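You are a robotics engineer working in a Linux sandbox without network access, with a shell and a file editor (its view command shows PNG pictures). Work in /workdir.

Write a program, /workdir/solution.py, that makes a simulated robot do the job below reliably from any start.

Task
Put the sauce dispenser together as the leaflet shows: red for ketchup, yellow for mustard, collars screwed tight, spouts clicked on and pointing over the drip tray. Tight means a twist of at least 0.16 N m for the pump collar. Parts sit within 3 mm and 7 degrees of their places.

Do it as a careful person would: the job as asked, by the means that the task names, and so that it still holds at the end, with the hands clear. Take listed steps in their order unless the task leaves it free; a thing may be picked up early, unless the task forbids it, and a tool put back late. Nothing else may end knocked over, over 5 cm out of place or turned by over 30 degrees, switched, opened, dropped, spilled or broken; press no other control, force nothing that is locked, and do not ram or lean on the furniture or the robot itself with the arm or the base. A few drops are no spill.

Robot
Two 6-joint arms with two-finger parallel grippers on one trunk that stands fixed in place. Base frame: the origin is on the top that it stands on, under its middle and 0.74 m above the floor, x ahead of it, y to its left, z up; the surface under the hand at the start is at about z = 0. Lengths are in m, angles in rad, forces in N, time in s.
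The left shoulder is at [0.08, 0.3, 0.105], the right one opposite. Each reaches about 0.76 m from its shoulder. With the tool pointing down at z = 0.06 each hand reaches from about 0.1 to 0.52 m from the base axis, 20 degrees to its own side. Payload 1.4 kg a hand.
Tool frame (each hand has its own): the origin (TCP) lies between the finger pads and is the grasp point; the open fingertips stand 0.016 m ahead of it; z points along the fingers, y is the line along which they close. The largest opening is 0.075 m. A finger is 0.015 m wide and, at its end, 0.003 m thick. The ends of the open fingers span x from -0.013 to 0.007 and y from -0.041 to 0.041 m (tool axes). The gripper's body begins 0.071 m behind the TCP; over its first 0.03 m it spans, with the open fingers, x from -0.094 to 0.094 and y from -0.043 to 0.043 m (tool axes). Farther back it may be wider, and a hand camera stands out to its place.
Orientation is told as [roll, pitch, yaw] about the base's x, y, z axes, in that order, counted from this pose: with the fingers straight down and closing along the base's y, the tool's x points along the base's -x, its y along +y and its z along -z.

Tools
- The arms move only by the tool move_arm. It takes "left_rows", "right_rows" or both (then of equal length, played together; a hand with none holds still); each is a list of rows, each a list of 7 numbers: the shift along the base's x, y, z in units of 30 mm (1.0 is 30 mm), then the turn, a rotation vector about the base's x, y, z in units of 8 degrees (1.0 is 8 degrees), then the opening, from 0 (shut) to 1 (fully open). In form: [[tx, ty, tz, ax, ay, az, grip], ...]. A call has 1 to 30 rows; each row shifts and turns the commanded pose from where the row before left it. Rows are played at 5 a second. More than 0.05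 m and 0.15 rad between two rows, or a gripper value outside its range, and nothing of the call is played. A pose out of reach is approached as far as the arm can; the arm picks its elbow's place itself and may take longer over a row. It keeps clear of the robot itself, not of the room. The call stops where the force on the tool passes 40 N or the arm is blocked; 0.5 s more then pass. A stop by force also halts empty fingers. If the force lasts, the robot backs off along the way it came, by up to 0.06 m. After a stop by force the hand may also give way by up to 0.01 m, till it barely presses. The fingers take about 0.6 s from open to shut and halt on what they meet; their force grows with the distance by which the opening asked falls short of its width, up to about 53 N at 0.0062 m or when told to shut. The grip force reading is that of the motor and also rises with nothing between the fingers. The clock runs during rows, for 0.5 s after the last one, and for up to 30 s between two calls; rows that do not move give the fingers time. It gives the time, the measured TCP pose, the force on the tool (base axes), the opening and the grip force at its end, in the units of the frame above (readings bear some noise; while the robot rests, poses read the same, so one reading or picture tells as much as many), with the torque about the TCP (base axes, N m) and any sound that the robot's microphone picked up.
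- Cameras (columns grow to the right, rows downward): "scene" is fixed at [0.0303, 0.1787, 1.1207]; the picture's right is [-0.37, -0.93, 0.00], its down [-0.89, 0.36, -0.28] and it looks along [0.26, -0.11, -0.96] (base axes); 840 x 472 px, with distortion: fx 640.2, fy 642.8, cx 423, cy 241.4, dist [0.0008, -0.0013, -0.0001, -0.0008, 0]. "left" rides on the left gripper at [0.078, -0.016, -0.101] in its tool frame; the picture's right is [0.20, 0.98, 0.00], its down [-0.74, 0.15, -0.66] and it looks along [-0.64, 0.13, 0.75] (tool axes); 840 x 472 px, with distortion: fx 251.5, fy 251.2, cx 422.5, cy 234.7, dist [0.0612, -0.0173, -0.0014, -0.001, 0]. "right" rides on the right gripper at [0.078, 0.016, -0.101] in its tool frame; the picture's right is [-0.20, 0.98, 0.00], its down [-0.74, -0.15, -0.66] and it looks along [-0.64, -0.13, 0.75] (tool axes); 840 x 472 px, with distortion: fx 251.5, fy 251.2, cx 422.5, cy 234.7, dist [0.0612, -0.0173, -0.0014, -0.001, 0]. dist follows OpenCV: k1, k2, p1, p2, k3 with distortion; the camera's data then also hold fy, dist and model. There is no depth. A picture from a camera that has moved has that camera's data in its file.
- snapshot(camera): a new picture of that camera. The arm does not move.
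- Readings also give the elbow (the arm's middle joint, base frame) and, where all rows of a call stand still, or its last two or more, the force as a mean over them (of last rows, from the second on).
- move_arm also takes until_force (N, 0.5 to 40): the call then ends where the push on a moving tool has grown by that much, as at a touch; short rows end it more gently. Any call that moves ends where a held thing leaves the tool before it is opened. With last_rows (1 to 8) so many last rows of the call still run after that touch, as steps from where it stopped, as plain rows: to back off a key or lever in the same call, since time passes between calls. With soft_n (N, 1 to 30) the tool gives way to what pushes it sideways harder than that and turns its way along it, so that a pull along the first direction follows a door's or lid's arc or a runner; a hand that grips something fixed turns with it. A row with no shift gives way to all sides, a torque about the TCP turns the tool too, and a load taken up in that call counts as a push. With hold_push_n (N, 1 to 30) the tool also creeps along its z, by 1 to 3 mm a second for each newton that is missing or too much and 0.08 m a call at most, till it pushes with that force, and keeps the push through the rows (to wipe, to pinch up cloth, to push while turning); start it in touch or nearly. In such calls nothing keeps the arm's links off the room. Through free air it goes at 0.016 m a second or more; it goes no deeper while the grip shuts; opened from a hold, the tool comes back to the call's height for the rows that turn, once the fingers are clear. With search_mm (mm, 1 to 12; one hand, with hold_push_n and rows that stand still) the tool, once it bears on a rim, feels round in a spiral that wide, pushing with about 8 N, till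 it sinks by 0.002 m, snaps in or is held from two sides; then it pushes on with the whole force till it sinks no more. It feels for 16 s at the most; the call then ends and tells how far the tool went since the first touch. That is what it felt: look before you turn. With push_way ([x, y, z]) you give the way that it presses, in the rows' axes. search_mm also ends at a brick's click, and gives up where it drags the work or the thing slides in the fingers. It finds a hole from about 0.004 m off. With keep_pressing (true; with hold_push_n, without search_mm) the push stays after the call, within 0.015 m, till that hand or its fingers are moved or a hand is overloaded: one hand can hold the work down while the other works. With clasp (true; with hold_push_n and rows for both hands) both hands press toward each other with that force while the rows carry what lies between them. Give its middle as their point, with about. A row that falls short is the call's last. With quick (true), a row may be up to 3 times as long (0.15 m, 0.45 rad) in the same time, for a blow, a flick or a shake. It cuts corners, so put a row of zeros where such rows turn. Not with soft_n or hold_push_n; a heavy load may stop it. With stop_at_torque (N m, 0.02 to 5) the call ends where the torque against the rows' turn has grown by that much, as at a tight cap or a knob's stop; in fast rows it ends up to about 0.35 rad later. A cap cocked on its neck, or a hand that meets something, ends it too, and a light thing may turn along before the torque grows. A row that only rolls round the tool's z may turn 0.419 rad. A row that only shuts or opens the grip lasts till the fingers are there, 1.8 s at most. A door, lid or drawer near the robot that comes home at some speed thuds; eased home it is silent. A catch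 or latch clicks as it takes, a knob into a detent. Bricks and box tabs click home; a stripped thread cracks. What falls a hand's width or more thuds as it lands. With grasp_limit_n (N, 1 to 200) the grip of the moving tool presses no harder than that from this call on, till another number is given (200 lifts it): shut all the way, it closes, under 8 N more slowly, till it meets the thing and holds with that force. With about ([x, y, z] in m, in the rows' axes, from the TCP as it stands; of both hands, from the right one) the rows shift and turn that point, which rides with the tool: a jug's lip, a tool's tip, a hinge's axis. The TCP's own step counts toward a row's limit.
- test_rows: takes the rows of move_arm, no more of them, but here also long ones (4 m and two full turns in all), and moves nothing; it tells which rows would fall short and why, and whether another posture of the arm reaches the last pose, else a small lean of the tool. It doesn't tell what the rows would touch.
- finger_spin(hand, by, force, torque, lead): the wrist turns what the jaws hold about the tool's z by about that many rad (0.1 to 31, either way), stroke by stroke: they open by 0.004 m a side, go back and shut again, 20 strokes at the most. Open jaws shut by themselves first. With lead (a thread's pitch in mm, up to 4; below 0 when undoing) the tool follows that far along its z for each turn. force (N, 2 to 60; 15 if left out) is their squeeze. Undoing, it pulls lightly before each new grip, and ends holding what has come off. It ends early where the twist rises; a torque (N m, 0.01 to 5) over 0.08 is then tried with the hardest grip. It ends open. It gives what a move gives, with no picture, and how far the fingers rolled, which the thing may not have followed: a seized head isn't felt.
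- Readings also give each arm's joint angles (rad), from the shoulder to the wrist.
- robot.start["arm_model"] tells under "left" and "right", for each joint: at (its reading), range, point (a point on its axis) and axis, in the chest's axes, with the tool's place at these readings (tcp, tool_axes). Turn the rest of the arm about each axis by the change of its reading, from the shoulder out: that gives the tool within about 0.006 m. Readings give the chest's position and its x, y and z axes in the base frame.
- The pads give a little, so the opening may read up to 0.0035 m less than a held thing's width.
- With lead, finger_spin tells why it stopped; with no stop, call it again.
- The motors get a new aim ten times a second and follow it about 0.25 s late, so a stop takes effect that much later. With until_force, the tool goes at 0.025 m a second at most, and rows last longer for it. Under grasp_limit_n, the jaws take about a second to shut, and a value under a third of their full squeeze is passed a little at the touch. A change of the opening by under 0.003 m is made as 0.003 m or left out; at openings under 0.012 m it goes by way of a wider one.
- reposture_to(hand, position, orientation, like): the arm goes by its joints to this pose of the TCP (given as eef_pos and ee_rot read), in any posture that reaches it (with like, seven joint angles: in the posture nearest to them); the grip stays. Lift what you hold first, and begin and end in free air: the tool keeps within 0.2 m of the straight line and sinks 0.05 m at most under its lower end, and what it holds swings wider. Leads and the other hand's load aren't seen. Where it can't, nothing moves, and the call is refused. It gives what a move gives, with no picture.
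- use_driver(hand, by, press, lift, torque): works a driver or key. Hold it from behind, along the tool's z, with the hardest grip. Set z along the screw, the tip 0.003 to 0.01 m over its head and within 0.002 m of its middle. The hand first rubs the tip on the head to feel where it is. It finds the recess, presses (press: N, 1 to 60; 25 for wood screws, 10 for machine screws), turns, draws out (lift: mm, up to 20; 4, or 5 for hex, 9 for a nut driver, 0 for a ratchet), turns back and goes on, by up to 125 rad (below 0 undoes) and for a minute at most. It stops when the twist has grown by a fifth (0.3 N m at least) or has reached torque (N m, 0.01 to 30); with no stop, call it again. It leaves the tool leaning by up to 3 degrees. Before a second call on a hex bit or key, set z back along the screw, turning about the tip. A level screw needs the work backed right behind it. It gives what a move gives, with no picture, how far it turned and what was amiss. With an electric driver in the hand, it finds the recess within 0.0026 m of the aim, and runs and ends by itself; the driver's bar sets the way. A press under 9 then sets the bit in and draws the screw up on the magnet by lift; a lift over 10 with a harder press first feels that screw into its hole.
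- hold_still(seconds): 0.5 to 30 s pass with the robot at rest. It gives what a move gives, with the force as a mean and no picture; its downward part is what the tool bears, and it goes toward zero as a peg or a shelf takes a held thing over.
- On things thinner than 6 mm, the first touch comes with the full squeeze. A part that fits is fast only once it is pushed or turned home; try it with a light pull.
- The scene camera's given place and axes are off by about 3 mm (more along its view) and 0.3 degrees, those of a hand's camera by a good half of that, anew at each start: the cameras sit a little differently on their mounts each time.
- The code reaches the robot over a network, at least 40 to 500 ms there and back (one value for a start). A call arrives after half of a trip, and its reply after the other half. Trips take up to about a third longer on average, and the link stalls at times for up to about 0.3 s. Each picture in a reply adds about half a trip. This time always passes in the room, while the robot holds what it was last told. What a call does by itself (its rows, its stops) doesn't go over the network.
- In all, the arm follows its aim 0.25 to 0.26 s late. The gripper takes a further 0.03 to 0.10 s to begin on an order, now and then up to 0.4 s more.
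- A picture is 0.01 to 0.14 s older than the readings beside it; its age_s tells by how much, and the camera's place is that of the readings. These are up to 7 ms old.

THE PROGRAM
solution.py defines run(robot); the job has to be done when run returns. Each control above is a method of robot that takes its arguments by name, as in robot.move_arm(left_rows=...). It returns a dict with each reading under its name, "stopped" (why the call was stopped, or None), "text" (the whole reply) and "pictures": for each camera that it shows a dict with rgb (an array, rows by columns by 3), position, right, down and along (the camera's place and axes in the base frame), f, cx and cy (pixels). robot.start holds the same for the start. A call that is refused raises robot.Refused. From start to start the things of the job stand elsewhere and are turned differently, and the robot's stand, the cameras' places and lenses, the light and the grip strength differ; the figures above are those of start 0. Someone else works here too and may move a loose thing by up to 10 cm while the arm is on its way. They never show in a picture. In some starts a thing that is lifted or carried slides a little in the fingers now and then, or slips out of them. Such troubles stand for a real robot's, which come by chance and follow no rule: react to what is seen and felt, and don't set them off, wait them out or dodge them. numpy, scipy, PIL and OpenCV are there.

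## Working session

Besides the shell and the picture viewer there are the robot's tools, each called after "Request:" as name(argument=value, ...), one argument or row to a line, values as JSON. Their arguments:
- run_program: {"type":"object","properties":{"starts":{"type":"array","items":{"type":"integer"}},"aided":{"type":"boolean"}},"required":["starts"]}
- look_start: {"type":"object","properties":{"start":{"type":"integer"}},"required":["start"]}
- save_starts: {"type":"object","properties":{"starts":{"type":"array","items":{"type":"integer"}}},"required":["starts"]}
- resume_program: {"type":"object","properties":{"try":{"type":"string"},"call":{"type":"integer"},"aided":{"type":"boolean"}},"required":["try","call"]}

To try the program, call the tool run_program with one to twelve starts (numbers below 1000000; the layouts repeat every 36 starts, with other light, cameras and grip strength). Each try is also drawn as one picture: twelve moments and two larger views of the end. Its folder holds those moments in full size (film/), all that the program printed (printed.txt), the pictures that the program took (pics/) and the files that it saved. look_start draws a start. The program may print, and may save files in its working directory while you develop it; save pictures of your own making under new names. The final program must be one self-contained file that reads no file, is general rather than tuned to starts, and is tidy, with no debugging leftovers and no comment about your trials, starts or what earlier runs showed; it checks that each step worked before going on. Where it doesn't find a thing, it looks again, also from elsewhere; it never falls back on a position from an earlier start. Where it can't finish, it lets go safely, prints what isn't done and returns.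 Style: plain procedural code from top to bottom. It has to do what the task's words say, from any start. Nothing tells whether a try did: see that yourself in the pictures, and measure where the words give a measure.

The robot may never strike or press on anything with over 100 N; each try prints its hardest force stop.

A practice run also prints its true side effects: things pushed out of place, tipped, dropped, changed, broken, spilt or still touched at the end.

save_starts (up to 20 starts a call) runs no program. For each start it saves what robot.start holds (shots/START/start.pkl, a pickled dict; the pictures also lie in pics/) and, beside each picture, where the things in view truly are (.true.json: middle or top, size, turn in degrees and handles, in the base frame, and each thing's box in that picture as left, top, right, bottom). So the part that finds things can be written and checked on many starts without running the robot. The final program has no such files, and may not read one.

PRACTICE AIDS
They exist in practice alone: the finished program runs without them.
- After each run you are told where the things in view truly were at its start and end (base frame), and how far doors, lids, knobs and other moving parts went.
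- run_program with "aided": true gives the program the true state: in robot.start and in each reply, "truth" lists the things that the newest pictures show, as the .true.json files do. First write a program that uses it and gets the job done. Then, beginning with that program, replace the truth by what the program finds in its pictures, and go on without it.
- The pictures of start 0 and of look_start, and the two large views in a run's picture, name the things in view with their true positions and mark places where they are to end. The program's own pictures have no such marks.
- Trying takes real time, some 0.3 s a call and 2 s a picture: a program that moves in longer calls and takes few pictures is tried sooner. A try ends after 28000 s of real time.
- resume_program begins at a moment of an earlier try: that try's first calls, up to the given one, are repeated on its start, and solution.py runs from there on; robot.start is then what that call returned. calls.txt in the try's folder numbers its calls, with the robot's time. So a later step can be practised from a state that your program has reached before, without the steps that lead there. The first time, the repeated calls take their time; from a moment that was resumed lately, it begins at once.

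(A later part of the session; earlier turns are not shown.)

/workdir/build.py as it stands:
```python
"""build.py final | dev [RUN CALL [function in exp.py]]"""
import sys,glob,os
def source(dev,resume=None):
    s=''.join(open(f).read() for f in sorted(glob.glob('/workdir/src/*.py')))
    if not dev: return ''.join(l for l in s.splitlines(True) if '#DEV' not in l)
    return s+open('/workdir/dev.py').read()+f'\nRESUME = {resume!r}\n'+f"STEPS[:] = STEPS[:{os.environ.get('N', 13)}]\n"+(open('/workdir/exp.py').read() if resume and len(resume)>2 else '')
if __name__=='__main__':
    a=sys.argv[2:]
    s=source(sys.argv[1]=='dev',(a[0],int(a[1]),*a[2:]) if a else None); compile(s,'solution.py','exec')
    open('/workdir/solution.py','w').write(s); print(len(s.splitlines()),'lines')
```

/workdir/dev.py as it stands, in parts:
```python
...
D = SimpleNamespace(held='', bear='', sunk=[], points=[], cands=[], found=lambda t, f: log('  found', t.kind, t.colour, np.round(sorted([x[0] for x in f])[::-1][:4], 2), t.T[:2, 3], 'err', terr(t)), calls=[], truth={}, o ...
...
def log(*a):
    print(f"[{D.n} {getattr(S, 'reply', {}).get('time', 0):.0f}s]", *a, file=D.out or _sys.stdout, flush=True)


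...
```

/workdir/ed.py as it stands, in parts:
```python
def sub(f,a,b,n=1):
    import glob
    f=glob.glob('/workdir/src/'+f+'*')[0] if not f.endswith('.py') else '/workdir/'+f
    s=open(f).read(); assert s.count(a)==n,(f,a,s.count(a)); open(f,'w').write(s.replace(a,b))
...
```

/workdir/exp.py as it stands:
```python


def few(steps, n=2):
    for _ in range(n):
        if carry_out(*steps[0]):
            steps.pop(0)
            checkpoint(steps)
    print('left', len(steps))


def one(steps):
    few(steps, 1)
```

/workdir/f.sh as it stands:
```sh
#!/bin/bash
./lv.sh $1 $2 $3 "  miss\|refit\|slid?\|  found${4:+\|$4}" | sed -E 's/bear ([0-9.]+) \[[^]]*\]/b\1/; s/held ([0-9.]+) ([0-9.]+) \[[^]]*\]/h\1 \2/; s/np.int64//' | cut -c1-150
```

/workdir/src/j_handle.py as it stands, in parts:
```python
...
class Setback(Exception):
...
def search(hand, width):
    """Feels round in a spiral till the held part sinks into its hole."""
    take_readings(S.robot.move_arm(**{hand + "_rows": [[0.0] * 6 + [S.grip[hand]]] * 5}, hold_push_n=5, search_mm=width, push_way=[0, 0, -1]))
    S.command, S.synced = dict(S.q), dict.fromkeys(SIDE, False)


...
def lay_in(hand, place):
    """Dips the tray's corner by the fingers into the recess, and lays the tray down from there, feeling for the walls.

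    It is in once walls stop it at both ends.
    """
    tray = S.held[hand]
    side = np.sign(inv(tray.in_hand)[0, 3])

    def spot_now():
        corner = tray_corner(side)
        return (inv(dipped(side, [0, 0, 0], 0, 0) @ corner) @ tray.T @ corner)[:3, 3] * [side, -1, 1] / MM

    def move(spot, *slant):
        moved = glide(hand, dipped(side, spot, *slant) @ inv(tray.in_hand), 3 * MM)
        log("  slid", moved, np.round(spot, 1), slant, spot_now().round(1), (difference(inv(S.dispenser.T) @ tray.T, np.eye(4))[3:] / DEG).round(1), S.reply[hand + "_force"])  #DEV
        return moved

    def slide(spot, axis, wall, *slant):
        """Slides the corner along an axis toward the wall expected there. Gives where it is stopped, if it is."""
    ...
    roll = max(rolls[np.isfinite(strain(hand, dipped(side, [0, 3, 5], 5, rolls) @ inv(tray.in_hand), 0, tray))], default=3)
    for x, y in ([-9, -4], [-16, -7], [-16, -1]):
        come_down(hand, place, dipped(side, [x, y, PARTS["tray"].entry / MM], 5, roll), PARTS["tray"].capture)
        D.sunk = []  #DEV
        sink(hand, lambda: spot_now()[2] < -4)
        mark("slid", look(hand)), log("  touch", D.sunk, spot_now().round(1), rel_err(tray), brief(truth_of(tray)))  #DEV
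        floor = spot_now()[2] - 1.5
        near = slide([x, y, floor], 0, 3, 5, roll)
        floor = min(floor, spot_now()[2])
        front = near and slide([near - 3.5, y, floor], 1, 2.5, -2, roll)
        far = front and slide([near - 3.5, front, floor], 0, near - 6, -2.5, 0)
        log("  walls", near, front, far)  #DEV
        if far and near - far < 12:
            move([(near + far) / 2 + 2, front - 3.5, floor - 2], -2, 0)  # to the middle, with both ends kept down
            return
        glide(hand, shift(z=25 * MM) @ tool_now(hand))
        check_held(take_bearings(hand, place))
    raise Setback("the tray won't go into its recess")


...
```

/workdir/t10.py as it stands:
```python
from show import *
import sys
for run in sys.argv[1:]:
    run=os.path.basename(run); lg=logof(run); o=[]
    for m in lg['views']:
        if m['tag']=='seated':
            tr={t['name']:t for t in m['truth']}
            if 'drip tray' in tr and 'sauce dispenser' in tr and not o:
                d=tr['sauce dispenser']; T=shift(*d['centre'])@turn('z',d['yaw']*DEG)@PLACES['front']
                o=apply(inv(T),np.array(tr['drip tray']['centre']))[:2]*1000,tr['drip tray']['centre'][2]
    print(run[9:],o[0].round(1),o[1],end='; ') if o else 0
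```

```bash
cd /workdir && cat > t11.py <<'E'
import sys,re,numpy as np
for run in sys.argv[1:]:
    rows=[];t=None
    L=open(run+'/dbg.txt').read().split('\n')
    for i,l in enumerate(L):
        if ' touch [' in l:
            g=re.findall(r'\[([^\[\]]*)\]',l); t=[float(x) for x in g[2].split()]; rows=[]; err=g[3]
        elif ' slid True' in l or ' slid False' in l:
            g=re.findall(r'\[([^\[\]]*)\]',l); sl=re.search(r'\((-?[\d.]+), ',l).group(1)
            rows.append((sl,[float(x) for x in g[2].split()],[float(x) for x in g[3].split()],[float(x) for x in g[4].split(',')]))
        elif ' walls ' in l:
            w=[None if x=='None' else round(float(x),1) for x in l.split()[-3:]]
            st=[[r for r in rows if r[0]==k] for k in ('5','-2','-2.5')]
            zs=[(s[0][1][2],s[-1][1][2]) for s in st if s]; fz=[max(r[3][2] for r in s) for s in st if s]
            res=next((re.search(r"0\.0\d+\]",x[x.find('drip tray'):]).group(0) for x in L[i:i+4] if ' seated ' in x and 'drip tray' in x),'') if w[2] is not None else ''
            print(run[5:8],run[14:],'z0',t[2],'dz',[tuple(round(z-t[2],1) for z in p) for p in zs],'F',fz,w,res)
E
python3 t11.py runs/04[4-6]_*
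```

```text
044 70 z0 3.9 dz [(0.0, -2.7), (-5.7, -2.4)] F [2.2, 1.3] [0.2, None, None] 
044 70 z0 2.0 dz [(-1.3, -0.8), (-2.0, 1.7), (-1.2, -1.3)] F [2.5, 0.2, 0.2] [0.9, -1.9, None] 
044 70 z0 8.0 dz [(-1.5, -1.0), (-4.2, -1.3)] F [1.9, 0.7] [1.9, None, None] 
044 70 z0 7.8 dz [(0.4, -0.9), (-1.1, -0.1), (0.1, 1.9)] F [4.9, 1.6, 1.6] [3.7, 2.0, -2.2] 0.015]
044 71 z0 6.0 dz [(-2.4, -1.8), (4.2, 3.4), (7.7, 8.6)] F [0.3, 2.5, 3.3] [1.3, 3.9, -2.5] 0.015]
044 72 z0 3.0 dz [(0.2, 0.2), (7.8, 7.0), (1.1, 5.3)] F [3.7, 2.4, 3.2] [2.7, 1.9, -3.3] 0.015]
044 73 z0 5.5 dz [(0.1, 0.4), (2.6, 3.6), (7.0, 7.9)] F [1.0, 2.7, 3.6] [4.4, 4.4, -2.5] 0.015]
044 74 z0 6.5 dz [(-1.9, -4.6), (-2.2, -0.9)] F [3.2, 5.2] [3.3, None, None] 
044 74 z0 7.7 dz [(-1.6, -4.0), (-3.4, -2.3), (-2.8, 2.8)] F [5.2, 4.6, 3.6] [3.0, 1.8, -2.3] 0.015]
044 77 z0 2.7 dz [(0.4, 0.3), (5.7, 3.4), (3.0, 8.9)] F [2.9, 1.9, 2.5] [1.6, 1.4, -3.3] 0.015]
044 78 z0 5.0 dz [(-0.4, -2.2), (4.0, 4.1), (4.7, 6.3)] F [2.3, 5.7, 4.2] [2.3, 3.7, -0.3] 0.015]
044 80 z0 4.9 dz [(-1.6, 2.9), (-0.1, 3.2), (1.5, 2.9)] F [1.0, 4.3, 5.8] [1.9, 1.0, -3.1] 0.015]
044 81 z0 2.4 dz [(-0.1, 0.2), (5.6, 9.4), (2.6, 8.3)] F [2.7, 5.1, 5.5] [2.5, 4.2, -4.1] 0.015]
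045 106 z0 7.3 dz [(-0.6, -2.0), (-2.5, -0.4), (1.5, 0.3)] F [0.6, 0.3, 4.9] [0.9, 5.3, None] 
045 106 z0 6.1 dz [(0.1, -0.1), (0.2, 0.9), (-1.8, 3.6)] F [6.1, 0.9, -0.3] [3.2, 0.8, -2.1] 0.019]
045 109 z0 2.3 dz [(-0.1, 0.2), (6.9, 7.2)] F [3.3, 4.8] [-4.6, None, None] 
045 109 z0 2.5 dz [(-0.2, 0.1), (6.5, 6.4)] F [1.6, 5.7] [-11.0, None, None] 
045 109 z0 2.7 dz [(-0.1, -0.1), (5.4, 4.4)] F [3.5, 6.2] [-10.8, None, None] 
045 109 z0 3.8 dz [(0.6, -0.6), (4.9, 3.3), (7.3, 8.6)] F [2.3, 3.1, 4.0] [2.1, 2.7, -4.7] 0.015]
045 82 z0 11.9 dz [(-3.6, -3.4), (2.8, 0.9), (3.0, 9.7)] F [0.2, 3.7, 3.9] [3.7, 4.7, -3.2] 0.015]
045 85 z0 5.7 dz [(-0.1, 0.0), (0.0, 1.0), (-0.2, 2.9)] F [1.9, 0.3, 1.8] [3.7, -0.3, -3.7] 0.015]
045 86 z0 5.6 dz [(0.0, 0.3), (-0.3, 1.4), (0.4, 2.3)] F [1.8, 1.9, 2.8] [3.9, 4.1, -2.4] 0.015]
045 87 z0 -0.6 dz [(0.1, 0.2), (6.2, 6.4)] F [2.3, 4.3] [-2.4, None, None] 
045 87 z0 -0.7 dz [(0.4, -0.3), (4.2, 4.2)] F [1.9, 4.5] [-0.9, None, None] 
045 87 z0 5.5 dz [(-4.7, -6.3), (-6.3, -6.3)] F [2.4, -1.2] [1.2, None, None] 
045 87 z0 2.3 dz [(0.2, 0.3), (5.2, 6.8)] F [3.8, -0.6] [0.8, None, None] 
045 87 z0 1.0 dz [(0.1, -0.2), (3.0, 3.0)] F [3.9, 0.3] [0.7, None, None] 
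045 87 z0 2.3 dz [(0.1, -0.3), (6.2, 4.7)] F [1.8, 3.6] [1.4, None, None] 
045 87 z0 2.3 dz [(0.1, -0.6), (4.3, 3.8)] F [3.5, 1.9] [1.7, None, None] 
045 87 z0 7.5 dz [(-6.5, -6.6), (-6.6, -6.6)] F [3.0, 0.3] [-0.4, None, None] 
045 87 z0 1.6 dz [(0.6, 0.1), (7.2, 4.4)] F [4.1, 4.6] [0.3, None, None] 
045 87 z0 3.2 dz [(-1.4, -1.6), (4.0, 5.9)] F [2.6, 1.1] [-0.0, None, None] 
045 87 z0 -0.8 dz [(0.5, -0.1), (-0.1, -0.1)] F [2.3, 0.9] [-10.9, None, None] 
045 87 z0 -1.5 dz [(-0.1, 0.3), (8.1, 9.4), (5.1, 7.9)] F [2.1, 5.1, 4.4] [0.6, 0.5, -4.4] 0.015]
045 89 z0 6.2 dz [(-0.3, 0.0), (0.0, 1.6), (1.3, 2.6)] F [1.4, 1.0, 2.3] [5.2, 1.7, -0.4] 0.015]
045 90 z0 6.1 dz [(0.0, -0.1), (2.0, 3.1), (3.0, 7.4)] F [3.3, 2.9, 2.4] [0.9, 4.1, -4.7] 0.015]
045 91 z0 4.9 dz [(0.4, 0.1), (2.0, 3.2), (2.1, 5.3)] F [2.5, 3.2, 2.3] [3.0, 3.2, -3.3] 0.015]
046 106 z0 9.5 dz [(-2.7, -1.3), (-2.9, 1.1), (-1.7, 2.9)] F [1.9, -0.2, -0.6] [4.3, 1.6, -1.6] 0.015]
046 109 z0 5.8 dz [(0.2, 0.1), (3.9, 2.6), (6.6, 7.0)] F [2.6, 3.8, 3.7] [3.3, 3.5, -3.4] 0.015]
046 43 z0 2.0 dz [(0.7, 2.9), (1.3, 1.3), (2.2, 3.0)] F [2.9, 3.2, 8.8] [3.0, 0.5, -1.4] 0.015]
046 87 z0 0.8 dz [(0.4, 0.5), (4.8, 5.1), (3.5, 10.3)] F [3.0, 5.6, 6.7] [-0.4, 1.3, -5.7] 0.015]
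046 92 z0 0.7 dz [(0.1, 0.4), (1.4, 2.8), (2.4, 4.6)] F [3.8, 3.6, 2.9] [1.3, -1.6, -4.1] 0.015]
046 93 z0 3.9 dz [(0.2, 2.2), (2.0, 4.8), (2.1, 4.6)] F [2.2, 3.3, 4.4] [4.2, 3.1, -0.7] 0.015]
046 94 z0 2.6 dz [(0.5, 3.1), (2.9, 3.0), (2.9, 3.5)] F [2.5, 2.9, 3.4] [3.6, 1.4, -0.6] 0.015]
046 95 z0 2.6 dz [(0.1, 0.5), (2.1, 2.4), (2.9, 6.1)] F [1.3, 2.5, 2.5] [1.0, 0.9, -3.8] 0.015]
046 96 z0 1.1 dz [(-0.2, -5.8), (6.0, 6.2), (6.6, 9.2)] F [4.3, 8.2, 9.3] [2.4, -0.4, 1.6] 0.019]
```

```bash
cd /workdir && cat ed.py && cat > e.py <<'E'
from ed import *
sub('j_','''        floor = min(floor, spot_now()[2])
''','''        floor = min(floor, max(spot_now()[2], 0))
''')
sub('j_','''        log("  walls", near, front, far)  #DEV
        if far and near - far < 12:
            move([(near + far) / 2 + 2, front - 3.5, floor - 2], -2, 0)  # to the middle, with both ends kept down
            return
''','''        middle = far and 1.5 < near - far < 12 and (near + far) / 2 + 2
        D.front = front  #DEV
        front = middle and slide([middle, front, floor], 1, front + 1, -2, 0)
        log("  walls", near, D.front, far), log("  again", front)  #DEV
        if front:
            move([middle, front - 4.5, floor - 1], -2, 0)  # off the wall, with both ends kept down
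            return
''')
sub('j_','''    It is in once walls stop it at both ends.
''','''    It is in once walls stop it at both ends and at the front.
''')
E
python3 e.py && N=1 python3 build.py dev
```

```text
def sub(f,a,b,n=1):
    import glob
    f=glob.glob('/workdir/src/'+f+'*')[0] if not f.endswith('.py') else '/workdir/'+f
    s=open(f).read(); assert s.count(a)==n,(f,a,s.count(a)); open(f,'w').write(s.replace(a,b))
def cut(f,a,b,new):
    """Replaces from a up to (not including) b; b None: to the end."""
    import glob
    f=glob.glob('/workdir/src/'+f+'*')[0] if not f.endswith('.py') else '/workdir/'+f
    s=open(f).read(); assert s.count(a)==1,(f,a,s.count(a)); i=s.index(a); j=len(s) if b is None else s.index(b,i+1)
    open(f,'w').write(s[:i]+new+s[j:])
2731 lines
```

Request:
run_program(
  starts=[96,106,43,70,74,98,99,101,102],
  aided=true,
)

```text
start 96: the program ran to its end; ended at 329 s after 190 calls; force stops 0; side effects: none; picture: runs/047_start96/film.png
truly, at the start (base frame, m): sauce dispenser middle [0.289, 0.114, 0.052], turned -117.0 degrees; drip tray middle [0.525, 0.34, 0.011], turned -102.0 degrees; pump barrel middle [0.434, 0.304, 0.049], turned -69.0 degrees; valve ball middle [0.553, 0.128, 0.01], turned -35.0 degrees; pump spring middle [0.356, 0.568, 0.02], turned 94.0 degrees; pump plunger middle [0.385, -0.141, 0.04], turned 65.0 degrees; pump barrel middle [0.312, -0.087, 0.049], turned -150.0 degrees; valve ball middle [0.513, -0.07, 0.01], turned -97.0 degrees; pump spring middle [0.579, -0.018, 0.02], turned -149.0 degrees; pump plunger middle [0.334, 0.289, 0.04], turned -28.0 degrees; pump collar middle [0.424, 0.456, 0.02], turned -155.0 degrees; pump collar middle [0.59, -0.178, 0.02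], turned -67.0 degrees; pump spout middle [0.475, 0.073, 0.015], turned 163.0 degrees; ball rest middle [0.48, -0.16, 0.007], turned -90.0 degrees; leaflet middle [0.713, 0.171, 0.133], turned -91.0 degrees; yellow mustard refill middle [0.73, -0.5, 0.13], turned -85.0 degrees
truly, at the end (base frame, m): sauce dispenser middle [0.289, 0.114, 0.052], turned -117.0 degrees; drip tray middle [0.245, 0.138, 0.018], turned -118.0 degrees; pump barrel middle [0.434, 0.304, 0.049], turned -69.0 degrees; valve ball middle [0.553, 0.128, 0.01], turned -35.0 degrees; pump spring middle [0.356, 0.568, 0.02], turned 94.0 degrees; pump plunger middle [0.385, -0.141, 0.04], turned 65.0 degrees; pump barrel middle [0.312, -0.087, 0.049], turned -150.0 degrees; valve ball middle [0.513, -0.07, 0.01], turned -97.0 degrees; pump spring middle [0.579, -0.018, 0.02], turned -149.0 degrees; pump plunger middle [0.334, 0.289, 0.04], turned -28.0 degrees; pump collar middle [0.424, 0.456, 0.02], turned -155.0 degrees; pump spout middle [0.161, 0.36, 0.015], turned -82.0 degrees; pump collar middle [0.59, -0.178, 0.02], turned -67.0 degrees; pump spout middle [0.475, 0.073, 0.015], turned 163.0 degrees
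Setback: the tray isn't in its place
The dispenser is put together.

start 106: the program ran to its end; ended at 346 s after 163 calls; force stops 0; side effects: none; picture: runs/047_start106/film.png
truly, at the start (base frame, m): sauce dispenser middle [0.256, 0.42, 0.052], turned -91.0 degrees; drip tray middle [0.38, 0.706, 0.011], turned 29.0 degrees; pump barrel middle [0.21, 0.739, 0.049], turned 154.0 degrees; valve ball middle [0.135, 0.165, 0.01], turned 154.0 degrees; pump spring middle [0.107, 0.459, 0.02], turned 108.0 degrees; pump plunger middle [0.349, -0.001, 0.04], turned 2.0 degrees; pump barrel middle [0.398, 0.344, 0.049], turned 49.0 degrees; valve ball middle [0.253, 0.115, 0.01], turned 60.0 degrees; pump spring middle [0.194, 0.204, 0.02], turned -116.0 degrees; pump plunger middle [0.212, 0.586, 0.04], turned 87.0 degrees; pump collar middle [0.405, 0.474, 0.02], turned 155.0 degrees; pump spout middle [0.183, 0.657, 0.015], turned 95.0 degrees; pump collar middle [0.34, 0.224, 0.02], turned -175.0 degrees; pump spout middle [0.111, 0.053, 0.015], turned -45.0 degrees; leaflet middle [0.571, 0.34, 0.133], turned -89.0 degrees; ball rest middle [0.38, 0.09, 0.007], turned -90.0 degrees
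truly, at the end (base frame, m): sauce dispenser middle [0.255, 0.42, 0.052], turned -91.0 degrees; drip tray middle [0.203, 0.419, 0.015], turned 89.0 degrees; pump barrel middle [0.21, 0.739, 0.049], turned 154.0 degrees; pump spring middle [0.107, 0.459, 0.02], turned 108.0 degrees; pump plunger middle [0.349, -0.001, 0.04], turned 2.0 degrees; pump barrel middle [0.398, 0.344, 0.049], turned 49.0 degrees; valve ball middle [0.253, 0.115, 0.01], turned 60.0 degrees; pump spring middle [0.194, 0.204, 0.02], turned -116.0 degrees; pump plunger middle [0.212, 0.586, 0.04], turned 87.0 degrees; pump collar middle [0.405, 0.474, 0.02], turned 155.0 degrees; pump spout middle [0.183, 0.657, 0.015], turned 95.0 degrees; pump collar middle [0.34, 0.224, 0.02], turned -175.0 degrees; pump spout middle [0.111, 0.053, 0.015], turned -45.0 degrees
The dispenser is put together.

start 43: the program ran to its end; ended at 351 s after 195 calls; force stops 0; side effects: none; picture: runs/047_start43/film.png
truly, at the start (base frame, m): sauce dispenser middle [0.333, 0.298, 0.052], turned 9.0 degrees; drip tray middle [0.779, 0.31, 0.011], turned -37.0 degrees; pump barrel middle [0.614, 0.352, 0.049], turned -150.0 degrees; pump spring middle [0.46, 0.172, 0.02], turned -87.0 degrees; pump plunger middle [0.554, 0.076, 0.04], turned -136.0 degrees; pump barrel middle [0.232, -0.246, 0.049], turned -28.0 degrees; valve ball middle [0.438, -0.054, 0.01], turned -57.0 degrees; pump plunger middle [0.559, 0.191, 0.04], turned 92.0 degrees; pump collar middle [0.631, 0.502, 0.02], turned 103.0 degrees; pump spout middle [0.437, 0.512, 0.015], turned -148.0 degrees; pump collar middle [0.469, 0.017, 0.02], turned 129.0 degrees; pump spout middle [0.149, -0.038, 0.015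], turned -39.0 degrees; yellow mustard refill middle [0.233, -0.516, 0.13], turned -130.0 degrees; leaflet middle [0.671, -0.021, 0.133], turned -138.0 degrees
truly, at the end (base frame, m): sauce dispenser middle [0.333, 0.298, 0.052], turned 9.0 degrees; drip tray middle [0.343, 0.246, 0.015], turned 9.0 degrees; pump barrel middle [0.356, 0.126, 0.049], turned 168.0 degrees; valve ball middle [0.272, -0.183, 0.01], turned -46.0 degrees; pump spring middle [0.46, 0.172, 0.02], turned -87.0 degrees; pump plunger middle [0.554, 0.076, 0.04], turned -136.0 degrees; pump barrel middle [0.232, -0.246, 0.049], turned -28.0 degrees; valve ball middle [0.438, -0.054, 0.01], turned -57.0 degrees; pump spring middle [0.267, 0.066, 0.02], turned -13.0 degrees; pump plunger middle [0.559, 0.191, 0.04], turned 92.0 degrees; pump collar middle [0.631, 0.502, 0.02], turned 103.0 degrees; pump spout middle [0.437, 0.512, 0.015], turned -148.0 degrees; pump collar middle [0.469, 0.017, 0.02], turned 129.0 degrees; pump spout middle [0.149, -0.038, 0.015], turned -39.0 degrees; yellow mustard refill middle [0.233, -0.516, 0.13], turned -130.0 degrees
The dispenser is put together.

start 70: the program ran to its end; ended at 390 s after 212 calls; force stops 0; side effects: none; picture: runs/047_start70/film.png
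truly, at the start (base frame, m): sauce dispenser middle [0.256, 0.42, 0.052], turned -91.0 degrees; drip tray middle [0.38, 0.706, 0.011], turned 29.0 degrees; pump barrel middle [0.21, 0.739, 0.049], turned 154.0 degrees; valve ball middle [0.135, 0.165, 0.01], turned 154.0 degrees; pump spring middle [0.107, 0.459, 0.02], turned 108.0 degrees; pump plunger middle [0.349, -0.001, 0.04], turned 2.0 degrees; pump barrel middle [0.398, 0.344, 0.049], turned 50.0 degrees; valve ball middle [0.253, 0.115, 0.01], turned 60.0 degrees; pump spring middle [0.194, 0.204, 0.02], turned -116.0 degrees; pump plunger middle [0.212, 0.586, 0.04], turned 87.0 degrees; pump collar middle [0.405, 0.474, 0.02], turned 155.0 degrees; pump spout middle [0.183, 0.657, 0.015], turned 95.0 degrees; pump collar middle [0.34, 0.224, 0.02], turned -175.0 degrees; pump spout middle [0.111, 0.053, 0.015], turned -45.0 degrees; leaflet middle [0.571, 0.34, 0.133], turned -89.0 degrees; ball rest middle [0.38, 0.09, 0.007], turned -90.0 degrees
truly, at the end (base frame, m): sauce dispenser middle [0.255, 0.42, 0.052], turned -91.0 degrees; drip tray middle [0.204, 0.421, 0.015], turned 88.0 degrees; pump barrel middle [0.21, 0.739, 0.049], turned 154.0 degrees; valve ball middle [0.135, 0.165, 0.01], turned 154.0 degrees; pump spring middle [0.107, 0.459, 0.02], turned 108.0 degrees; pump plunger middle [0.349, -0.001, 0.04], turned 2.0 degrees; pump barrel middle [0.398, 0.344, 0.049], turned 50.0 degrees; valve ball middle [0.253, 0.115, 0.01], turned 60.0 degrees; pump spring middle [0.194, 0.204, 0.02], turned -116.0 degrees; pump plunger middle [0.212, 0.586, 0.04], turned 87.0 degrees; pump collar middle [0.405, 0.474, 0.02], turned 155.0 degrees; pump spout middle [0.183, 0.657, 0.015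], turned 95.0 degrees; pump collar middle [0.34, 0.224, 0.02], turned -175.0 degrees; pump spout middle [0.111, 0.053, 0.015], turned -45.0 degrees; leaflet middle [0.571, 0.34, 0.133], turned -89.0 degrees
Setback: the tray isn't in its place
The dispenser is put together.

start 74: the program ran to its end; ended at 236 s after 126 calls; force stops 0; side effects: none; picture: runs/047_start74/film.png
truly, at the start (base frame, m): sauce dispenser middle [0.273, 0.333, 0.052], turned -92.0 degrees; drip tray middle [0.326, 0.67, 0.011], turned 89.0 degrees; pump barrel middle [0.428, 0.368, 0.049], turned 97.0 degrees; valve ball middle [0.385, -0.064, 0.01], turned 117.0 degrees; pump spring middle [0.29, 0.519, 0.02], turned -116.0 degrees; pump plunger middle [0.146, 0.418, 0.04], turned 174.0 degrees; pump barrel middle [0.47, -0.003, 0.049], turned -79.0 degrees; valve ball middle [0.28, 0.135, 0.01], turned -170.0 degrees; pump spring middle [0.402, 0.237, 0.02], turned 176.0 degrees; pump plunger middle [0.371, 0.514, 0.04], turned -26.0 degrees; pump collar middle [0.025, 0.561, 0.02], turned 24.0 degrees; pump spout middle [0.091, 0.704, 0.015], turned -69.0 degrees; pump collar middle [0.313, -0.066, 0.02], turned 34.0 degrees; pump spout middle [0.073, 0.146, 0.015], turned -114.0 degrees; leaflet middle [0.623, 0.328, 0.133], turned -90.0 degrees; yellow mustard refill middle [0.63, -0.3, 0.13], turned -85.0 degrees
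truly, at the end (base frame, m): sauce dispenser middle [0.273, 0.333, 0.052], turned -92.0 degrees; drip tray middle [0.222, 0.333, 0.015], turned 87.0 degrees; pump barrel middle [0.428, 0.368, 0.049], turned 97.0 degrees; valve ball middle [0.385, -0.064, 0.01], turned 117.0 degrees; pump spring middle [0.29, 0.519, 0.02], turned -116.0 degrees; pump plunger middle [0.146, 0.418, 0.04], turned 174.0 degrees; pump barrel middle [0.47, -0.003, 0.049], turned -79.0 degrees; valve ball middle [0.28, 0.135, 0.01], turned -170.0 degrees; pump spring middle [0.402, 0.237, 0.02], turned 176.0 degrees; pump plunger middle [0.371, 0.514, 0.04], turned -26.0 degrees; pump collar middle [0.025, 0.561, 0.02], turned 24.0 degrees; pump spout middle [0.091, 0.704, 0.015], turned -69.0 degrees; pump collar middle [0.313, -0.066, 0.02], turned 34.0 degrees
The dispenser is put together.

start 98: the program ran to its end; ended at 261 s after 132 calls; force stops 0; side effects: none; picture: runs/047_start98/film.png
truly, at the start (base frame, m): sauce dispenser middle [0.305, 0.136, 0.052], turned 18.0 degrees; drip tray middle [0.521, 0.453, 0.011], turned 103.0 degrees; pump barrel middle [0.449, 0.301, 0.049], turned 176.0 degrees; valve ball middle [0.583, -0.121, 0.01], turned 41.0 degrees; pump spring middle [0.313, 0.472, 0.02], turned -22.0 degrees; pump plunger middle [0.197, -0.141, 0.04], turned -70.0 degrees; pump barrel middle [0.509, -0.004, 0.049], turned -1.0 degrees; valve ball middle [0.492, -0.083, 0.01], turned 43.0 degrees; pump spring middle [0.36, -0.113, 0.02], turned -8.0 degrees; pump plunger middle [0.556, 0.189, 0.04], turned -86.0 degrees; pump collar middle [0.367, 0.57, 0.02], turned -38.0 degrees; pump spout middle [0.302, 0.37, 0.015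], turned 172.0 degrees; pump collar middle [0.311, -0.284, 0.02], turned 176.0 degrees; pump spout middle [0.181, -0.078, 0.015], turned -75.0 degrees; ball rest middle [0.48, -0.16, 0.007], turned -90.0 degrees; leaflet middle [0.711, 0.14, 0.133], turned -87.0 degrees
truly, at the end (base frame, m): sauce dispenser middle [0.306, 0.136, 0.052], turned 19.0 degrees; drip tray middle [0.324, 0.086, 0.015], turned -162.0 degrees; pump barrel middle [0.449, 0.301, 0.049], turned 176.0 degrees; valve ball middle [0.583, -0.121, 0.01], turned 41.0 degrees; pump spring middle [0.313, 0.472, 0.02], turned -22.0 degrees; pump plunger middle [0.197, -0.141, 0.04], turned -70.0 degrees; pump barrel middle [0.509, -0.004, 0.049], turned -1.0 degrees; valve ball middle [0.492, -0.083, 0.01], turned 43.0 degrees; pump spring middle [0.36, -0.113, 0.02], turned -8.0 degrees; pump plunger middle [0.556, 0.189, 0.04], turned -86.0 degrees; pump collar middle [0.367, 0.57, 0.02], turned -38.0 degrees; pump spout middle [0.302, 0.37, 0.015], turned 172.0 degrees; pump collar middle [0.311, -0.284, 0.02], turned 176.0 degrees; pump spout middle [0.181, -0.078, 0.015], turned -75.0 degrees
The dispenser is put together.

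start 99: the program ran to its end; ended at 252 s after 131 calls; force stops 0; side effects: none; picture: runs/047_start99/film.png
truly, at the start (base frame, m): sauce dispenser middle [0.447, 0.107, 0.052], turned -9.0 degrees; drip tray middle [0.545, 0.516, 0.011], turned 55.0 degrees; pump barrel middle [0.194, 0.092, 0.049], turned 137.0 degrees; valve ball middle [0.558, -0.231, 0.01], turned -155.0 degrees; pump spring middle [0.361, -0.05, 0.02], turned -18.0 degrees; pump plunger middle [0.407, -0.103, 0.04], turned 25.0 degrees; pump barrel middle [0.302, -0.19, 0.049], turned -19.0 degrees; valve ball middle [0.321, -0.25, 0.01], turned 97.0 degrees; pump spring middle [0.276, 0.058, 0.02], turned -100.0 degrees; pump plunger middle [0.343, 0.298, 0.04], turned 172.0 degrees; pump collar middle [0.397, 0.48, 0.02], turned 13.0 degrees; pump spout middle [0.265, 0.463, 0.015], turned -57.0 degrees; pump collar middle [0.393, -0.29, 0.02], turned 58.0 degrees; pump spout middle [0.251, -0.071, 0.015], turned 119.0 degrees; ball rest middle [0.48, -0.16, 0.007], turned -90.0 degrees; leaflet middle [0.72, 0.124, 0.133], turned -89.0 degrees
truly, at the end (base frame, m): sauce dispenser middle [0.447, 0.107, 0.052], turned -9.0 degrees; drip tray middle [0.44, 0.054, 0.015], turned -9.0 degrees; pump barrel middle [0.194, 0.092, 0.049], turned 137.0 degrees; valve ball middle [0.558, -0.231, 0.01], turned -155.0 degrees; pump spring middle [0.361, -0.05, 0.02], turned -18.0 degrees; pump plunger middle [0.407, -0.103, 0.04], turned 25.0 degrees; pump barrel middle [0.302, -0.19, 0.049], turned -19.0 degrees; valve ball middle [0.321, -0.25, 0.01], turned 97.0 degrees; pump spring middle [0.276, 0.058, 0.02], turned -100.0 degrees; pump plunger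 middle [0.343, 0.298, 0.04], turned 172.0 degrees; pump collar middle [0.397, 0.48, 0.02], turned 13.0 degrees; pump spout middle [0.265, 0.463, 0.015], turned -57.0 degrees; pump collar middle [0.393, -0.29, 0.02], turned 58.0 degrees; pump spout middle [0.251, -0.071, 0.015], turned 119.0 degrees
The dispenser is put together.

start 101: the program ran to its end; ended at 261 s after 120 calls; force stops 0; side effects: none; picture: runs/047_start101/film.png
truly, at the start (base frame, m): sauce dispenser middle [0.22, 0.071, 0.052], turned 10.0 degrees; drip tray middle [0.515, 0.195, 0.011], turned 71.0 degrees; pump barrel middle [0.397, 0.132, 0.049], turned -179.0 degrees; valve ball middle [0.353, -0.373, 0.01], turned 107.0 degrees; pump spring middle [0.424, 0.272, 0.02], turned 14.0 degrees; pump plunger middle [0.241, -0.07, 0.04], turned 119.0 degrees; pump barrel middle [0.554, -0.132, 0.049], turned 110.0 degrees; valve ball middle [0.341, -0.213, 0.01], turned 131.0 degrees; pump spring middle [0.495, 0.041, 0.02], turned 20.0 degrees; pump plunger middle [0.322, 0.229, 0.04], turned -23.0 degrees; pump collar middle [0.34, 0.407, 0.02], turned -58.0 degrees; pump spout middle [0.421, 0.419, 0.015], turned 170.0 degrees; pump collar middle [0.246, -0.191, 0.02], turned -75.0 degrees; pump spout middle [0.407, -0.001, 0.015], turned -164.0 degrees; ball rest middle [0.48, -0.26, 0.007], turned -90.0 degrees; leaflet middle [0.713, -0.029, 0.133], turned -86.0 degrees
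truly, at the end (base frame, m): sauce dispenser middle [0.22, 0.071, 0.052], turned 10.0 degrees; drip tray middle [0.231, 0.019, 0.015], turned -170.0 degrees; pump barrel middle [0.397, 0.132, 0.049], turned -179.0 degrees; valve ball middle [0.353, -0.373, 0.01], turned 107.0 degrees; pump spring middle [0.424, 0.272, 0.02], turned 14.0 degrees; pump plunger middle [0.241, -0.07, 0.04], turned 119.0 degrees; pump barrel middle [0.554, -0.132, 0.049], turned 110.0 degrees; valve ball middle [0.341, -0.213, 0.01], turned 131.0 degrees; pump spring middle [0.495, 0.041, 0.02], turned 20.0 degrees; pump plunger middle [0.322, 0.229, 0.04], turned -23.0 degrees; pump collar middle [0.34, 0.407, 0.02], turned -58.0 degrees; pump spout middle [0.421, 0.419, 0.015], turned 170.0 degrees; pump collar middle [0.246, -0.191, 0.02], turned -75.0 degrees; pump spout middle [0.407, -0.001, 0.015], turned -164.0 degrees
The dispenser is put together.

start 102: the program ran to its end; ended at 288 s after 159 calls; force stops 0; side effects: none; picture: runs/047_start102/film.png
truly, at the start (base frame, m): sauce dispenser middle [0.192, -0.048, 0.052], turned -84.0 degrees; drip tray middle [0.536, 0.099, 0.011], turned 89.0 degrees; pump barrel middle [0.498, 0.385, 0.049], turned -139.0 degrees; valve ball middle [0.42, -0.078, 0.01], turned 114.0 degrees; pump spring middle [0.531, 0.302, 0.02], turned -57.0 degrees; pump plunger middle [0.456, -0.415, 0.04], turned -63.0 degrees; pump barrel middle [0.445, 0.049, 0.049], turned 3.0 degrees; valve ball middle [0.534, -0.136, 0.01], turned 155.0 degrees; pump spring middle [0.432, -0.154, 0.02], turned 118.0 degrees; pump plunger middle [0.213, 0.129, 0.04], turned -107.0 degrees; pump collar middle [0.332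, 0.398, 0.02], turned 119.0 degrees; pump spout middle [0.404, 0.221, 0.015], turned -77.0 degrees; pump collar middle [0.359, -0.245, 0.02], turned -23.0 degrees; pump spout middle [0.347, 0.045, 0.015], turned 146.0 degrees; ball rest middle [0.48, -0.26, 0.007], turned -90.0 degrees; leaflet middle [0.725, 0.045, 0.133], turned -90.0 degrees
truly, at the end (base frame, m): sauce dispenser middle [0.192, -0.048, 0.052], turned -84.0 degrees; drip tray middle [0.14, -0.054, 0.015], turned 96.0 degrees; pump barrel middle [0.498, 0.385, 0.049], turned -139.0 degrees; valve ball middle [0.42, -0.078, 0.01], turned 114.0 degrees; pump spring middle [0.531, 0.302, 0.02], turned -57.0 degrees; pump plunger middle [0.456, -0.415, 0.04], turned -63.0 degrees; pump barrel middle [0.445, 0.049, 0.049], turned 3.0 degrees; valve ball middle [0.534, -0.136, 0.01], turned 155.0 degrees; pump spring middle [0.432, -0.154, 0.02], turned 118.0 degrees; pump plunger middle [0.213, 0.129, 0.04], turned -107.0 degrees; pump collar middle [0.332, 0.398, 0.02], turned 119.0 degrees; pump spout middle [0.404, 0.221, 0.015], turned -77.0 degrees; pump collar middle [0.359, -0.245, 0.02], turned -23.0 degrees; pump spout middle [0.347, 0.045, 0.015], turned 146.0 degrees
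The dispenser is put together.
```

```bash
cd /workdir && python3 t10.py runs/047_*; echo; for r in 96 70; do echo == $r; grep -E " slid [TF]|touch|walls|seated|again|SETB|plan" runs/047_start$r/dbg.txt | sed 's/np.int64//' | cut -c1-200; done; for r in runs/047_*; do echo $r $(grep -E "walls|again" $r/dbg.txt | sed -E 's/\[[^]]*\]//; s/(\.[0-9])[0-9]+/\1/g' | tr '\n' ' '); done
```

```text
101 [ 1.8 -1.4] 0.015; 102 [ 0.5 -0.6] 0.015; 106 [ 1.9 -0.3] 0.015; 43 [ 1.7 -1.2] 0.015; 70 [ 1.9 -1.3] 0.015; 74 [1.8 0.7] 0.015; 96 [ 2.2 -1.1] 0.015; 98 [ 0.7 -1.4] 0.015; 99 [ 1.4 -1.7] 0.015; 
== 96
[112 209s]   touch [48.2, 45.7, 42.7, 40.0, 37.9, 36.5, 34.7, 34.4, 33.5] [-8.4 -0.1  0. ] (array([ 0.1, -1.7, -3.1]), 8) ('drip tray', [0.245, 0.146, 0.026], -117.0, 8, [0.004, 0.047])
[113 211s]   slid True [-9.  -4.  -1.5] (5, (12)) [-8.8 -1.  -0.1] [11.5  4.6 -0.4] [0.4, 0.1, 1.3]
[114 213s]   slid True [-4.  -4.  -1.5] (5, (12)) [-5.  -2.8 -0.4] [11.6  4.9 -0.6] [0.9, 1.1, 2.0]
[115 214s]   slid True [ 1.  -4.  -1.5] (5, (12)) [-3.4 -3.2 -1.2] [11.8  5.4 -0.3] [2.0, 3.0, 1.9]
[116 216s]   slid True [ 6.  -4.  -1.5] (5, (12)) [ 2.7 -3.9 -1. ] [11.9  5.1 -0.5] [2.1, 1.6, 1.8]
[117 218s]   slid True [11.  -4.  -1.5] (5, (12)) [ 2.8 -4.2 -2. ] [12.   6.7 -0.5] [2.4, 4.0, 5.2]
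[118 220s]   slid True [16.  -4.  -1.5] (5, (12)) [ 2.8 -4.8 -3.6] [12.2  7.6 -0. ] [2.5, 6.2, 5.4]
[119 222s]   slid True [-0.7 -4.  -1.5] (-2, (12)) [ 1.1 -4.4  2.4] [12.2 -2.4  0.4] [-1.0, 0.5, 4.4]
[120 224s]   slid True [-0.7  1.  -1.5] (-2, (12)) [ 1.3 -1.8  2.5] [13.3 -2.4  0. ] [-0.6, 1.5, 1.0]
[121 226s]   slid True [-0.7  6.  -1.5] (-2, (12)) [ 1.1 -1.   4.4] [14.1 -2.4  0. ] [-0.2, 1.2, -0.3]
[122 228s]   slid True [-0.7 11.  -1.5] (-2, (12)) [1.4 0.  5.7] [14.8 -2.5 -0.1] [-0.2, 0.0, 0.3]
[123 232s]   slid True [-0.7  0.  -1.5] (-2.5, 0) [ 1.1 -1.8  2.4] [ 0.6 -2.6  0. ] [0.6, -1.0, 3.8]
[124 234s]   slid True [-5.7  0.  -1.5] (-2.5, 0) [-0.1 -1.2  3.2] [ 0.6 -3.5 -0.1] [0.0, -2.1, 4.0]
[125 235s]   slid True [-10.7   0.   -1.5] (-2.5, 0) [-1.7 -0.7  5.2] [ 0.6 -4.4 -0.4] [-1.1, -3.6, 4.2]
[126 237s]   slid True [-15.7   0.   -1.5] (-2.5, 0) [-1.9  0.4  8.6] [ 0.5 -5.8 -0.6] [-3.3, -5.5, 2.6]
[127 239s]   slid True [ 2.4  0.  -1.5] (-2, 0) [3.6 0.3 3.3] [ 0.3 -3.4 -0.2] [2.3, 3.9, 4.9]
[128 240s]   slid True [ 2.4  5.  -1.5] (-2, 0) [4.1 0.6 3.4] [ 1.2 -2.9 -0.2] [1.9, 0.7, 2.4]
[129 242s]   slid True [ 2.4 10.  -1.5] (-2, 0) [4.3 1.4 3.5] [ 2.3 -2.7 -0.3] [2.5, 0.6, 2.2]
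[130 244s]   slid True [ 2.4 15.  -1.5] (-2, 0) [4.6 2.3 3.8] [ 3.4 -2.7 -0.3] [2.3, 0.4, 0.2]
[130 244s]   walls 2.784673316822278 0.012872519035558166 -1.9127634563558815
[130 244s]   again 2.29970516925488
[131 246s]   slid True [ 2.4 -2.2 -2.5] (-2, 0) [ 3.8 -0.   2.8] [ 0.1 -2.6 -0.1] [0.5, 1.6, 3.3]
[134 250s]   seated 0.95 [-0.602  0.53   3.971 -0.452 -0.135 -0.047] bear 0.77 [-0.848 -1.319  0.235 -0.037 -0.019 -0.145] ('drip tray', [0.241, 0.136, 0.015], -117.0, 0, [0.004, 0.026])
[134 250s] SETBACK the tray isn't in its place
[169 286s]   touch [48.4, 47.5, 47.0, 43.2, 41.2, 39.3, 39.2, 39.1] [-11.8  -6.6   6. ] (array([-1.3,  4.1,  7.2]), 11) ('drip tray', [0.243, 0.123, 0.023], -117.0, 11, [0.004, 0.042])
[170 288s]   slid True [-9.  -4.   4.5] (5, (12)) [-10.8  -6.    6.3] [12.3 -5.6  0.2] [-0.1, 1.2, 1.4]
[171 289s]   slid True [-4.  -4.   4.5] (5, (12)) [-7.8 -6.4  6.4] [12.3 -5.3  0.1] [-0.5, -0.4, 1.1]
[172 291s]   slid True [ 1.  -4.   4.5] (5, (12)) [-1.5 -5.   5.9] [12.8 -5.6  0.3] [-1.3, 0.2, 0.0]
[173 293s]   slid True [ 6.  -4.   4.5] (5, (12)) [ 3.4 -6.   5.3] [12.5 -5.3  0.2] [-1.2, -1.1, 0.8]
[174 294s]   slid True [11.  -4.   4.5] (5, (12)) [ 3.9 -6.6  3.2] [12.2 -6.5  0. ] [0.0, -1.3, 1.8]
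[175 296s]   slid True [16.  -4.   4.5] (5, (12)) [ 4.6 -6.7  3.4] [12.5 -7.6 -0.4] [-2.2, -2.9, 0.3]
[176 299s]   slid True [ 1.1 -4.   3.4] (-2, (12)) [ 3.9 -6.4 11.5] [12.8  2.7 -0.1] [-1.0, 0.6, 4.4]
[177 301s]   slid True [1.1 1.  3.4] (-2, (12)) [ 3.3 -5.2 11.1] [13.9  2.5 -0.2] [0.2, 2.1, 3.0]
[178 303s]   slid True [1.1 6.  3.4] (-2, (12)) [ 3.2 -4.3 11. ] [14.   2.5 -0.2] [0.6, -0.3, 3.7]
[179 305s]   slid True [ 1.1 11.   3.4] (-2, (12)) [ 2.3  0.2 10.9] [14.5  2.3 -0.8] [1.2, -1.4, 3.2]
[180 309s]   slid True [1.1 0.2 3.4] (-2.5, 0) [ 3.5 -0.1 11.4] [ 0.5  3.5 -0.3] [-1.6, 0.5, 5.1]
[181 311s]   slid True [-3.9  0.2  3.4] (-2.5, 0) [ 2.2 -0.1 11.7] [ 0.5  3.6 -0.5] [-3.0, 2.6, 7.1]
[182 313s]   slid True [-8.9  0.2  3.4] (-2.5, 0) [ 1.6 -0.1 12.8] [ 0.7  4.6 -0.3] [-1.0, 2.2, 5.3]
[183 314s]   slid True [5.1 0.2 3.4] (-2, 0) [ 4.4 -0.8 10.3] [1.1 2.4 0.1] [-1.8, -0.6, 5.9]
[184 316s]   slid True [5.1 5.2 3.4] (-2, 0) [ 4.5 -0.9 10.3] [ 1.6  2.3 -0. ] [-1.3, -1.9, 7.7]
[185 318s]   slid True [ 5.1 10.2  3.4] (-2, 0) [ 4.6 -0.2  9.7] [2.8 1.8 0.1] [-0.3, -0.6, 4.9]
[185 318s]   walls 4.603214064380953 0.1954328286858445 1.5704724080570358
[185 318s]   again -0.20338522782938767
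[186 320s]   slid True [ 5.1 -4.7  2.4] (-2, 0) [ 5.1 -1.  10.2] [-0.1  2.3 -0. ] [-2.7, -0.2, 7.8]
[189 323s]   seated 0.88 [ 0.448  0.346 -0.23  -0.248  0.454 -0.157] bear 0.77 [-1.341 -4.045  0.229 -0.4    0.171 -0.257] ('drip tray', [0.245, 0.138, 0.018], -118.0, 9, [0.004, 0.033])
== 70
[136 273s]   touch [51.3, 49.4, 46.7, 44.2, 41.7, 39.6, 38.5, 37.8, 37.0, 36.7, 35.1, 34.3, 34.3, 33.9] [-1.6  1.  10.4] (array([ 1.4, -1.6, -2. ]), 9) ('drip tray', [0.201, 0.425, 0.023], 89.0, 9, [0
[137 276s]   slid True [-9.  -4.   8.9] (5, (12)) [-10.2  -3.9   9.1] [12.1  5.5 -0.9] [0.7, -0.5, -0.4]
[138 278s]   slid True [-4.  -4.   8.9] (5, (12)) [-5.4 -3.4  9.8] [12.   5.4 -0.7] [-1.0, 0.0, 0.1]
[139 280s]   slid True [ 1.  -4.   8.9] (5, (12)) [-0.6 -4.4  9.5] [12.1  5.5 -0.3] [-0.6, -0.2, -0.7]
[140 281s]   slid True [ 6.  -4.   8.9] (5, (12)) [ 4.2 -4.6  8.6] [12.2  5.8 -0.5] [-1.5, 0.7, 2.1]
[141 283s]   slid True [11.  -4.   8.9] (5, (12)) [ 4.1 -4.8  8.9] [12.4  6.7 -0.9] [-0.6, 1.8, 1.3]
[142 285s]   slid True [16.  -4.   8.9] (5, (12)) [ 5.1 -5.1  8.6] [12.6  8.2 -1.5] [-2.7, 2.1, 5.0]
[143 288s]   slid True [ 1.6 -4.   8.6] (-2, (12)) [ 3.5 -5.8  8.7] [12.  -2.4  0.5] [0.0, -0.2, -0.4]
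[144 290s]   slid True [1.6 1.  8.6] (-2, (12)) [ 0.6 -0.6  9.9] [12.4 -1.5  0.5] [0.3, -1.5, 1.2]
[145 291s]   slid True [1.6 6.  8.6] (-2, (12)) [ 0.3  1.3 10.1] [13.2 -1.7 -0. ] [1.1, 0.9, -0.3]
[146 293s]   slid True [ 1.6 11.   8.6] (-2, (12)) [ 0.   1.9 10.4] [14.1 -1.8  0. ] [3.0, 1.4, 0.0]
[147 297s]   slid True [1.6 1.9 8.6] (-2.5, 0) [3.3 1.2 7.4] [ 0.4 -3.  -0.1] [0.7, -0.6, -1.3]
[148 299s]   slid True [-3.4  1.9  8.6] (-2.5, 0) [0.7 1.5 8.7] [ 0.  -3.5 -0.2] [0.0, -0.4, -0.9]
[149 300s]   slid True [-8.4  1.9  8.6] (-2.5, 0) [-0.7  1.6  9.8] [ 0.3 -3.9 -0.1] [2.0, -3.2, 0.4]
[150 302s]   slid True [-13.4   1.9   8.6] (-2.5, 0) [-0.8  1.3 12.4] [ 0.3 -5.  -0.1] [2.1, -1.9, -0.4]
[151 304s]   slid True [4.1 1.9 8.6] (-2, 0) [3.8 0.8 8.2] [ 0.4 -1.6 -0.2] [0.0, 0.1, 0.1]
[152 306s]   slid True [4.1 6.9 8.6] (-2, 0) [3.2 1.5 7.6] [ 1.  -1.1 -0. ] [0.7, -1.9, -0.3]
[153 308s]   slid True [ 4.1 11.9  8.6] (-2, 0) [2.7 2.3 8.5] [ 2.1 -1.6  0.1] [1.2, 1.8, 0.2]
[153 308s]   walls 5.054930390222021 1.9411890612677611 -0.8111068138160482
[153 308s]   again 2.34013603998422
[154 310s]   slid True [ 4.1 -2.2  7.6] (-2, 0) [5.2 0.3 7.7] [-0.1 -2.6 -0.3] [-0.8, 1.8, 1.4]
[157 313s]   seated 0.92 [-1.038  0.503  4.414 -0.644 -0.393  0.074] bear 0.71 [-2.502  2.519 -0.801  0.207  0.19   0.219] ('drip tray', [0.202, 0.419, 0.015], 89.0, 0, [0.004, 0.026])
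[157 313s] SETBACK the tray isn't in its place
[190 347s]   touch [47.6, 45.7, 43.4, 41.5, 39.2, 36.9, 34.6, 33.6, 32.4, 32.3, 32.0] [-0.6  1.5  9.2] (array([-0.9,  1.6,  2.1]), 8) ('drip tray', [0.201, 0.421, 0.018], 89.0, 8, [0.004, 0.033])
[191 350s]   slid True [-9.  -4.   7.7] (5, (12)) [-5.  -2.3  9.6] [11.4  4.7 -0.6] [-0.1, -1.0, 0.8]
[192 351s]   slid True [-4.  -4.   7.7] (5, (12)) [-4.6 -2.1  9.5] [11.8  5.4 -0.7] [-0.9, -0.1, 2.7]
[193 353s]   slid True [ 1.  -4.   7.7] (5, (12)) [-2.4 -3.9  9.4] [12.3  6.3 -0.9] [-1.1, 0.2, 2.7]
[194 354s]   slid True [ 6.  -4.   7.7] (5, (12)) [ 0.5 -4.5  9.4] [12.4  6.4 -0.6] [-2.6, 1.2, 4.3]
[195 356s]   slid True [11.  -4.   7.7] (5, (12)) [ 1.3 -4.9  9.5] [12.7  7.6 -0.9] [-2.7, 3.3, 6.4]
[196 359s]   slid True [-2.2 -4.   7.7] (-2, (12)) [ 0.  -3.9  9.5] [11.9 -2.3  0.2] [-0.3, -0.7, 1.6]
[197 361s]   slid True [-2.2  1.   7.7] (-2, (12)) [-2.2 -0.6  8.8] [12.1 -2.   0.2] [-0.2, 1.0, 1.1]
[198 362s]   slid True [-2.2  6.   7.7] (-2, (12)) [-3.2  1.4  9.3] [13.1 -1.6  0.1] [1.6, 0.5, 1.6]
[199 364s]   slid True [-2.2 11.   7.7] (-2, (12)) [-3.7  2.1  9.9] [14.2 -1.8  0.1] [2.2, -0.7, 0.5]
[200 366s]   slid True [-2.2 16.   7.7] (-2, (12)) [-4.   3.  10.5] [15.3 -1.5  0.2] [6.3, 0.9, -1.8]
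[201 370s]   slid True [-2.2  3.   7.7] (-2.5, 0) [-1.9  1.1 10.5] [ 0.6 -2.8 -0.4] [0.3, 0.5, 1.2]
[202 372s]   slid True [-7.2  3.   7.7] (-2.5, 0) [-3.1  1.5 10.6] [ 0.3 -3.5 -0.2] [2.3, -0.9, 2.4]
[203 374s]   slid True [-12.2   3.    7.7] (-2.5, 0) [-3.5  1.7 11.2] [ 0.2 -4.2 -0.2] [1.7, -3.7, 0.7]
[204 376s]   slid True [-17.2   3.    7.7] (-2.5, 0) [-3.9  1.7 13.5] [ 0.2 -5.3 -0.2] [2.1, -3.2, 2.2]
[205 377s]   slid True [0.7 3.  7.7] (-2, 0) [-1.3  1.  11.8] [ 0.9 -1.7 -0.1] [0.2, 2.5, 5.0]
[206 379s]   slid True [0.7 8.  7.7] (-2, 0) [-1.4  2.2 11.9] [ 1.3 -1.9  0.1] [2.3, 2.8, 2.5]
[207 381s]   slid True [ 0.7 13.   7.7] (-2, 0) [-1.2  2.6 11.5] [ 2.3 -1.5  0.2] [1.5, -0.8, 3.6]
[207 381s]   walls 1.3458324298370876 3.016671274566153 -3.9236185010911027
[207 381s]   again 2.5598957193087855
[208 383s]   slid True [ 0.7 -1.9  6.7] (-2, 0) [ 0.1 -0.2 11. ] [ 0.1 -2.1 -0.7] [-1.7, 2.6, 3.1]
[211 386s]   seated 0.95 [-0.806 -0.276  3.85  -0.36  -0.386  0.034] bear 0.73 [-2.141  2.268 -0.756  0.075  0.096  0.261] ('drip tray', [0.204, 0.421, 0.015], 88.0, 0, [0.004, 0.026])
runs/047_start101 walls 1.6 1.8 -4.5 again 3.7
runs/047_start102 walls 1.6 2.7 -2.2 again 3.3
runs/047_start106 walls 0.4 1.3 -5.0 again 1.9
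runs/047_start43 walls 2.5 -0.1 -1.3 again 2.9
runs/047_start70 walls 5.0 1.9 -0.8 again 2.3 walls 1.3 3.0 -3.9 again 2.5
runs/047_start74 walls 1.5 2.1 -4.0 again 1.8
runs/047_start96 walls 2.7 0.0 -1.9 again 2.2 walls 4.6 0.1 1.5 again -0.2
runs/047_start98 walls 3.4 3.4 -4.0 again 4.3
runs/047_start99 walls 2.4 4.5 -2.0 again 4.4
```

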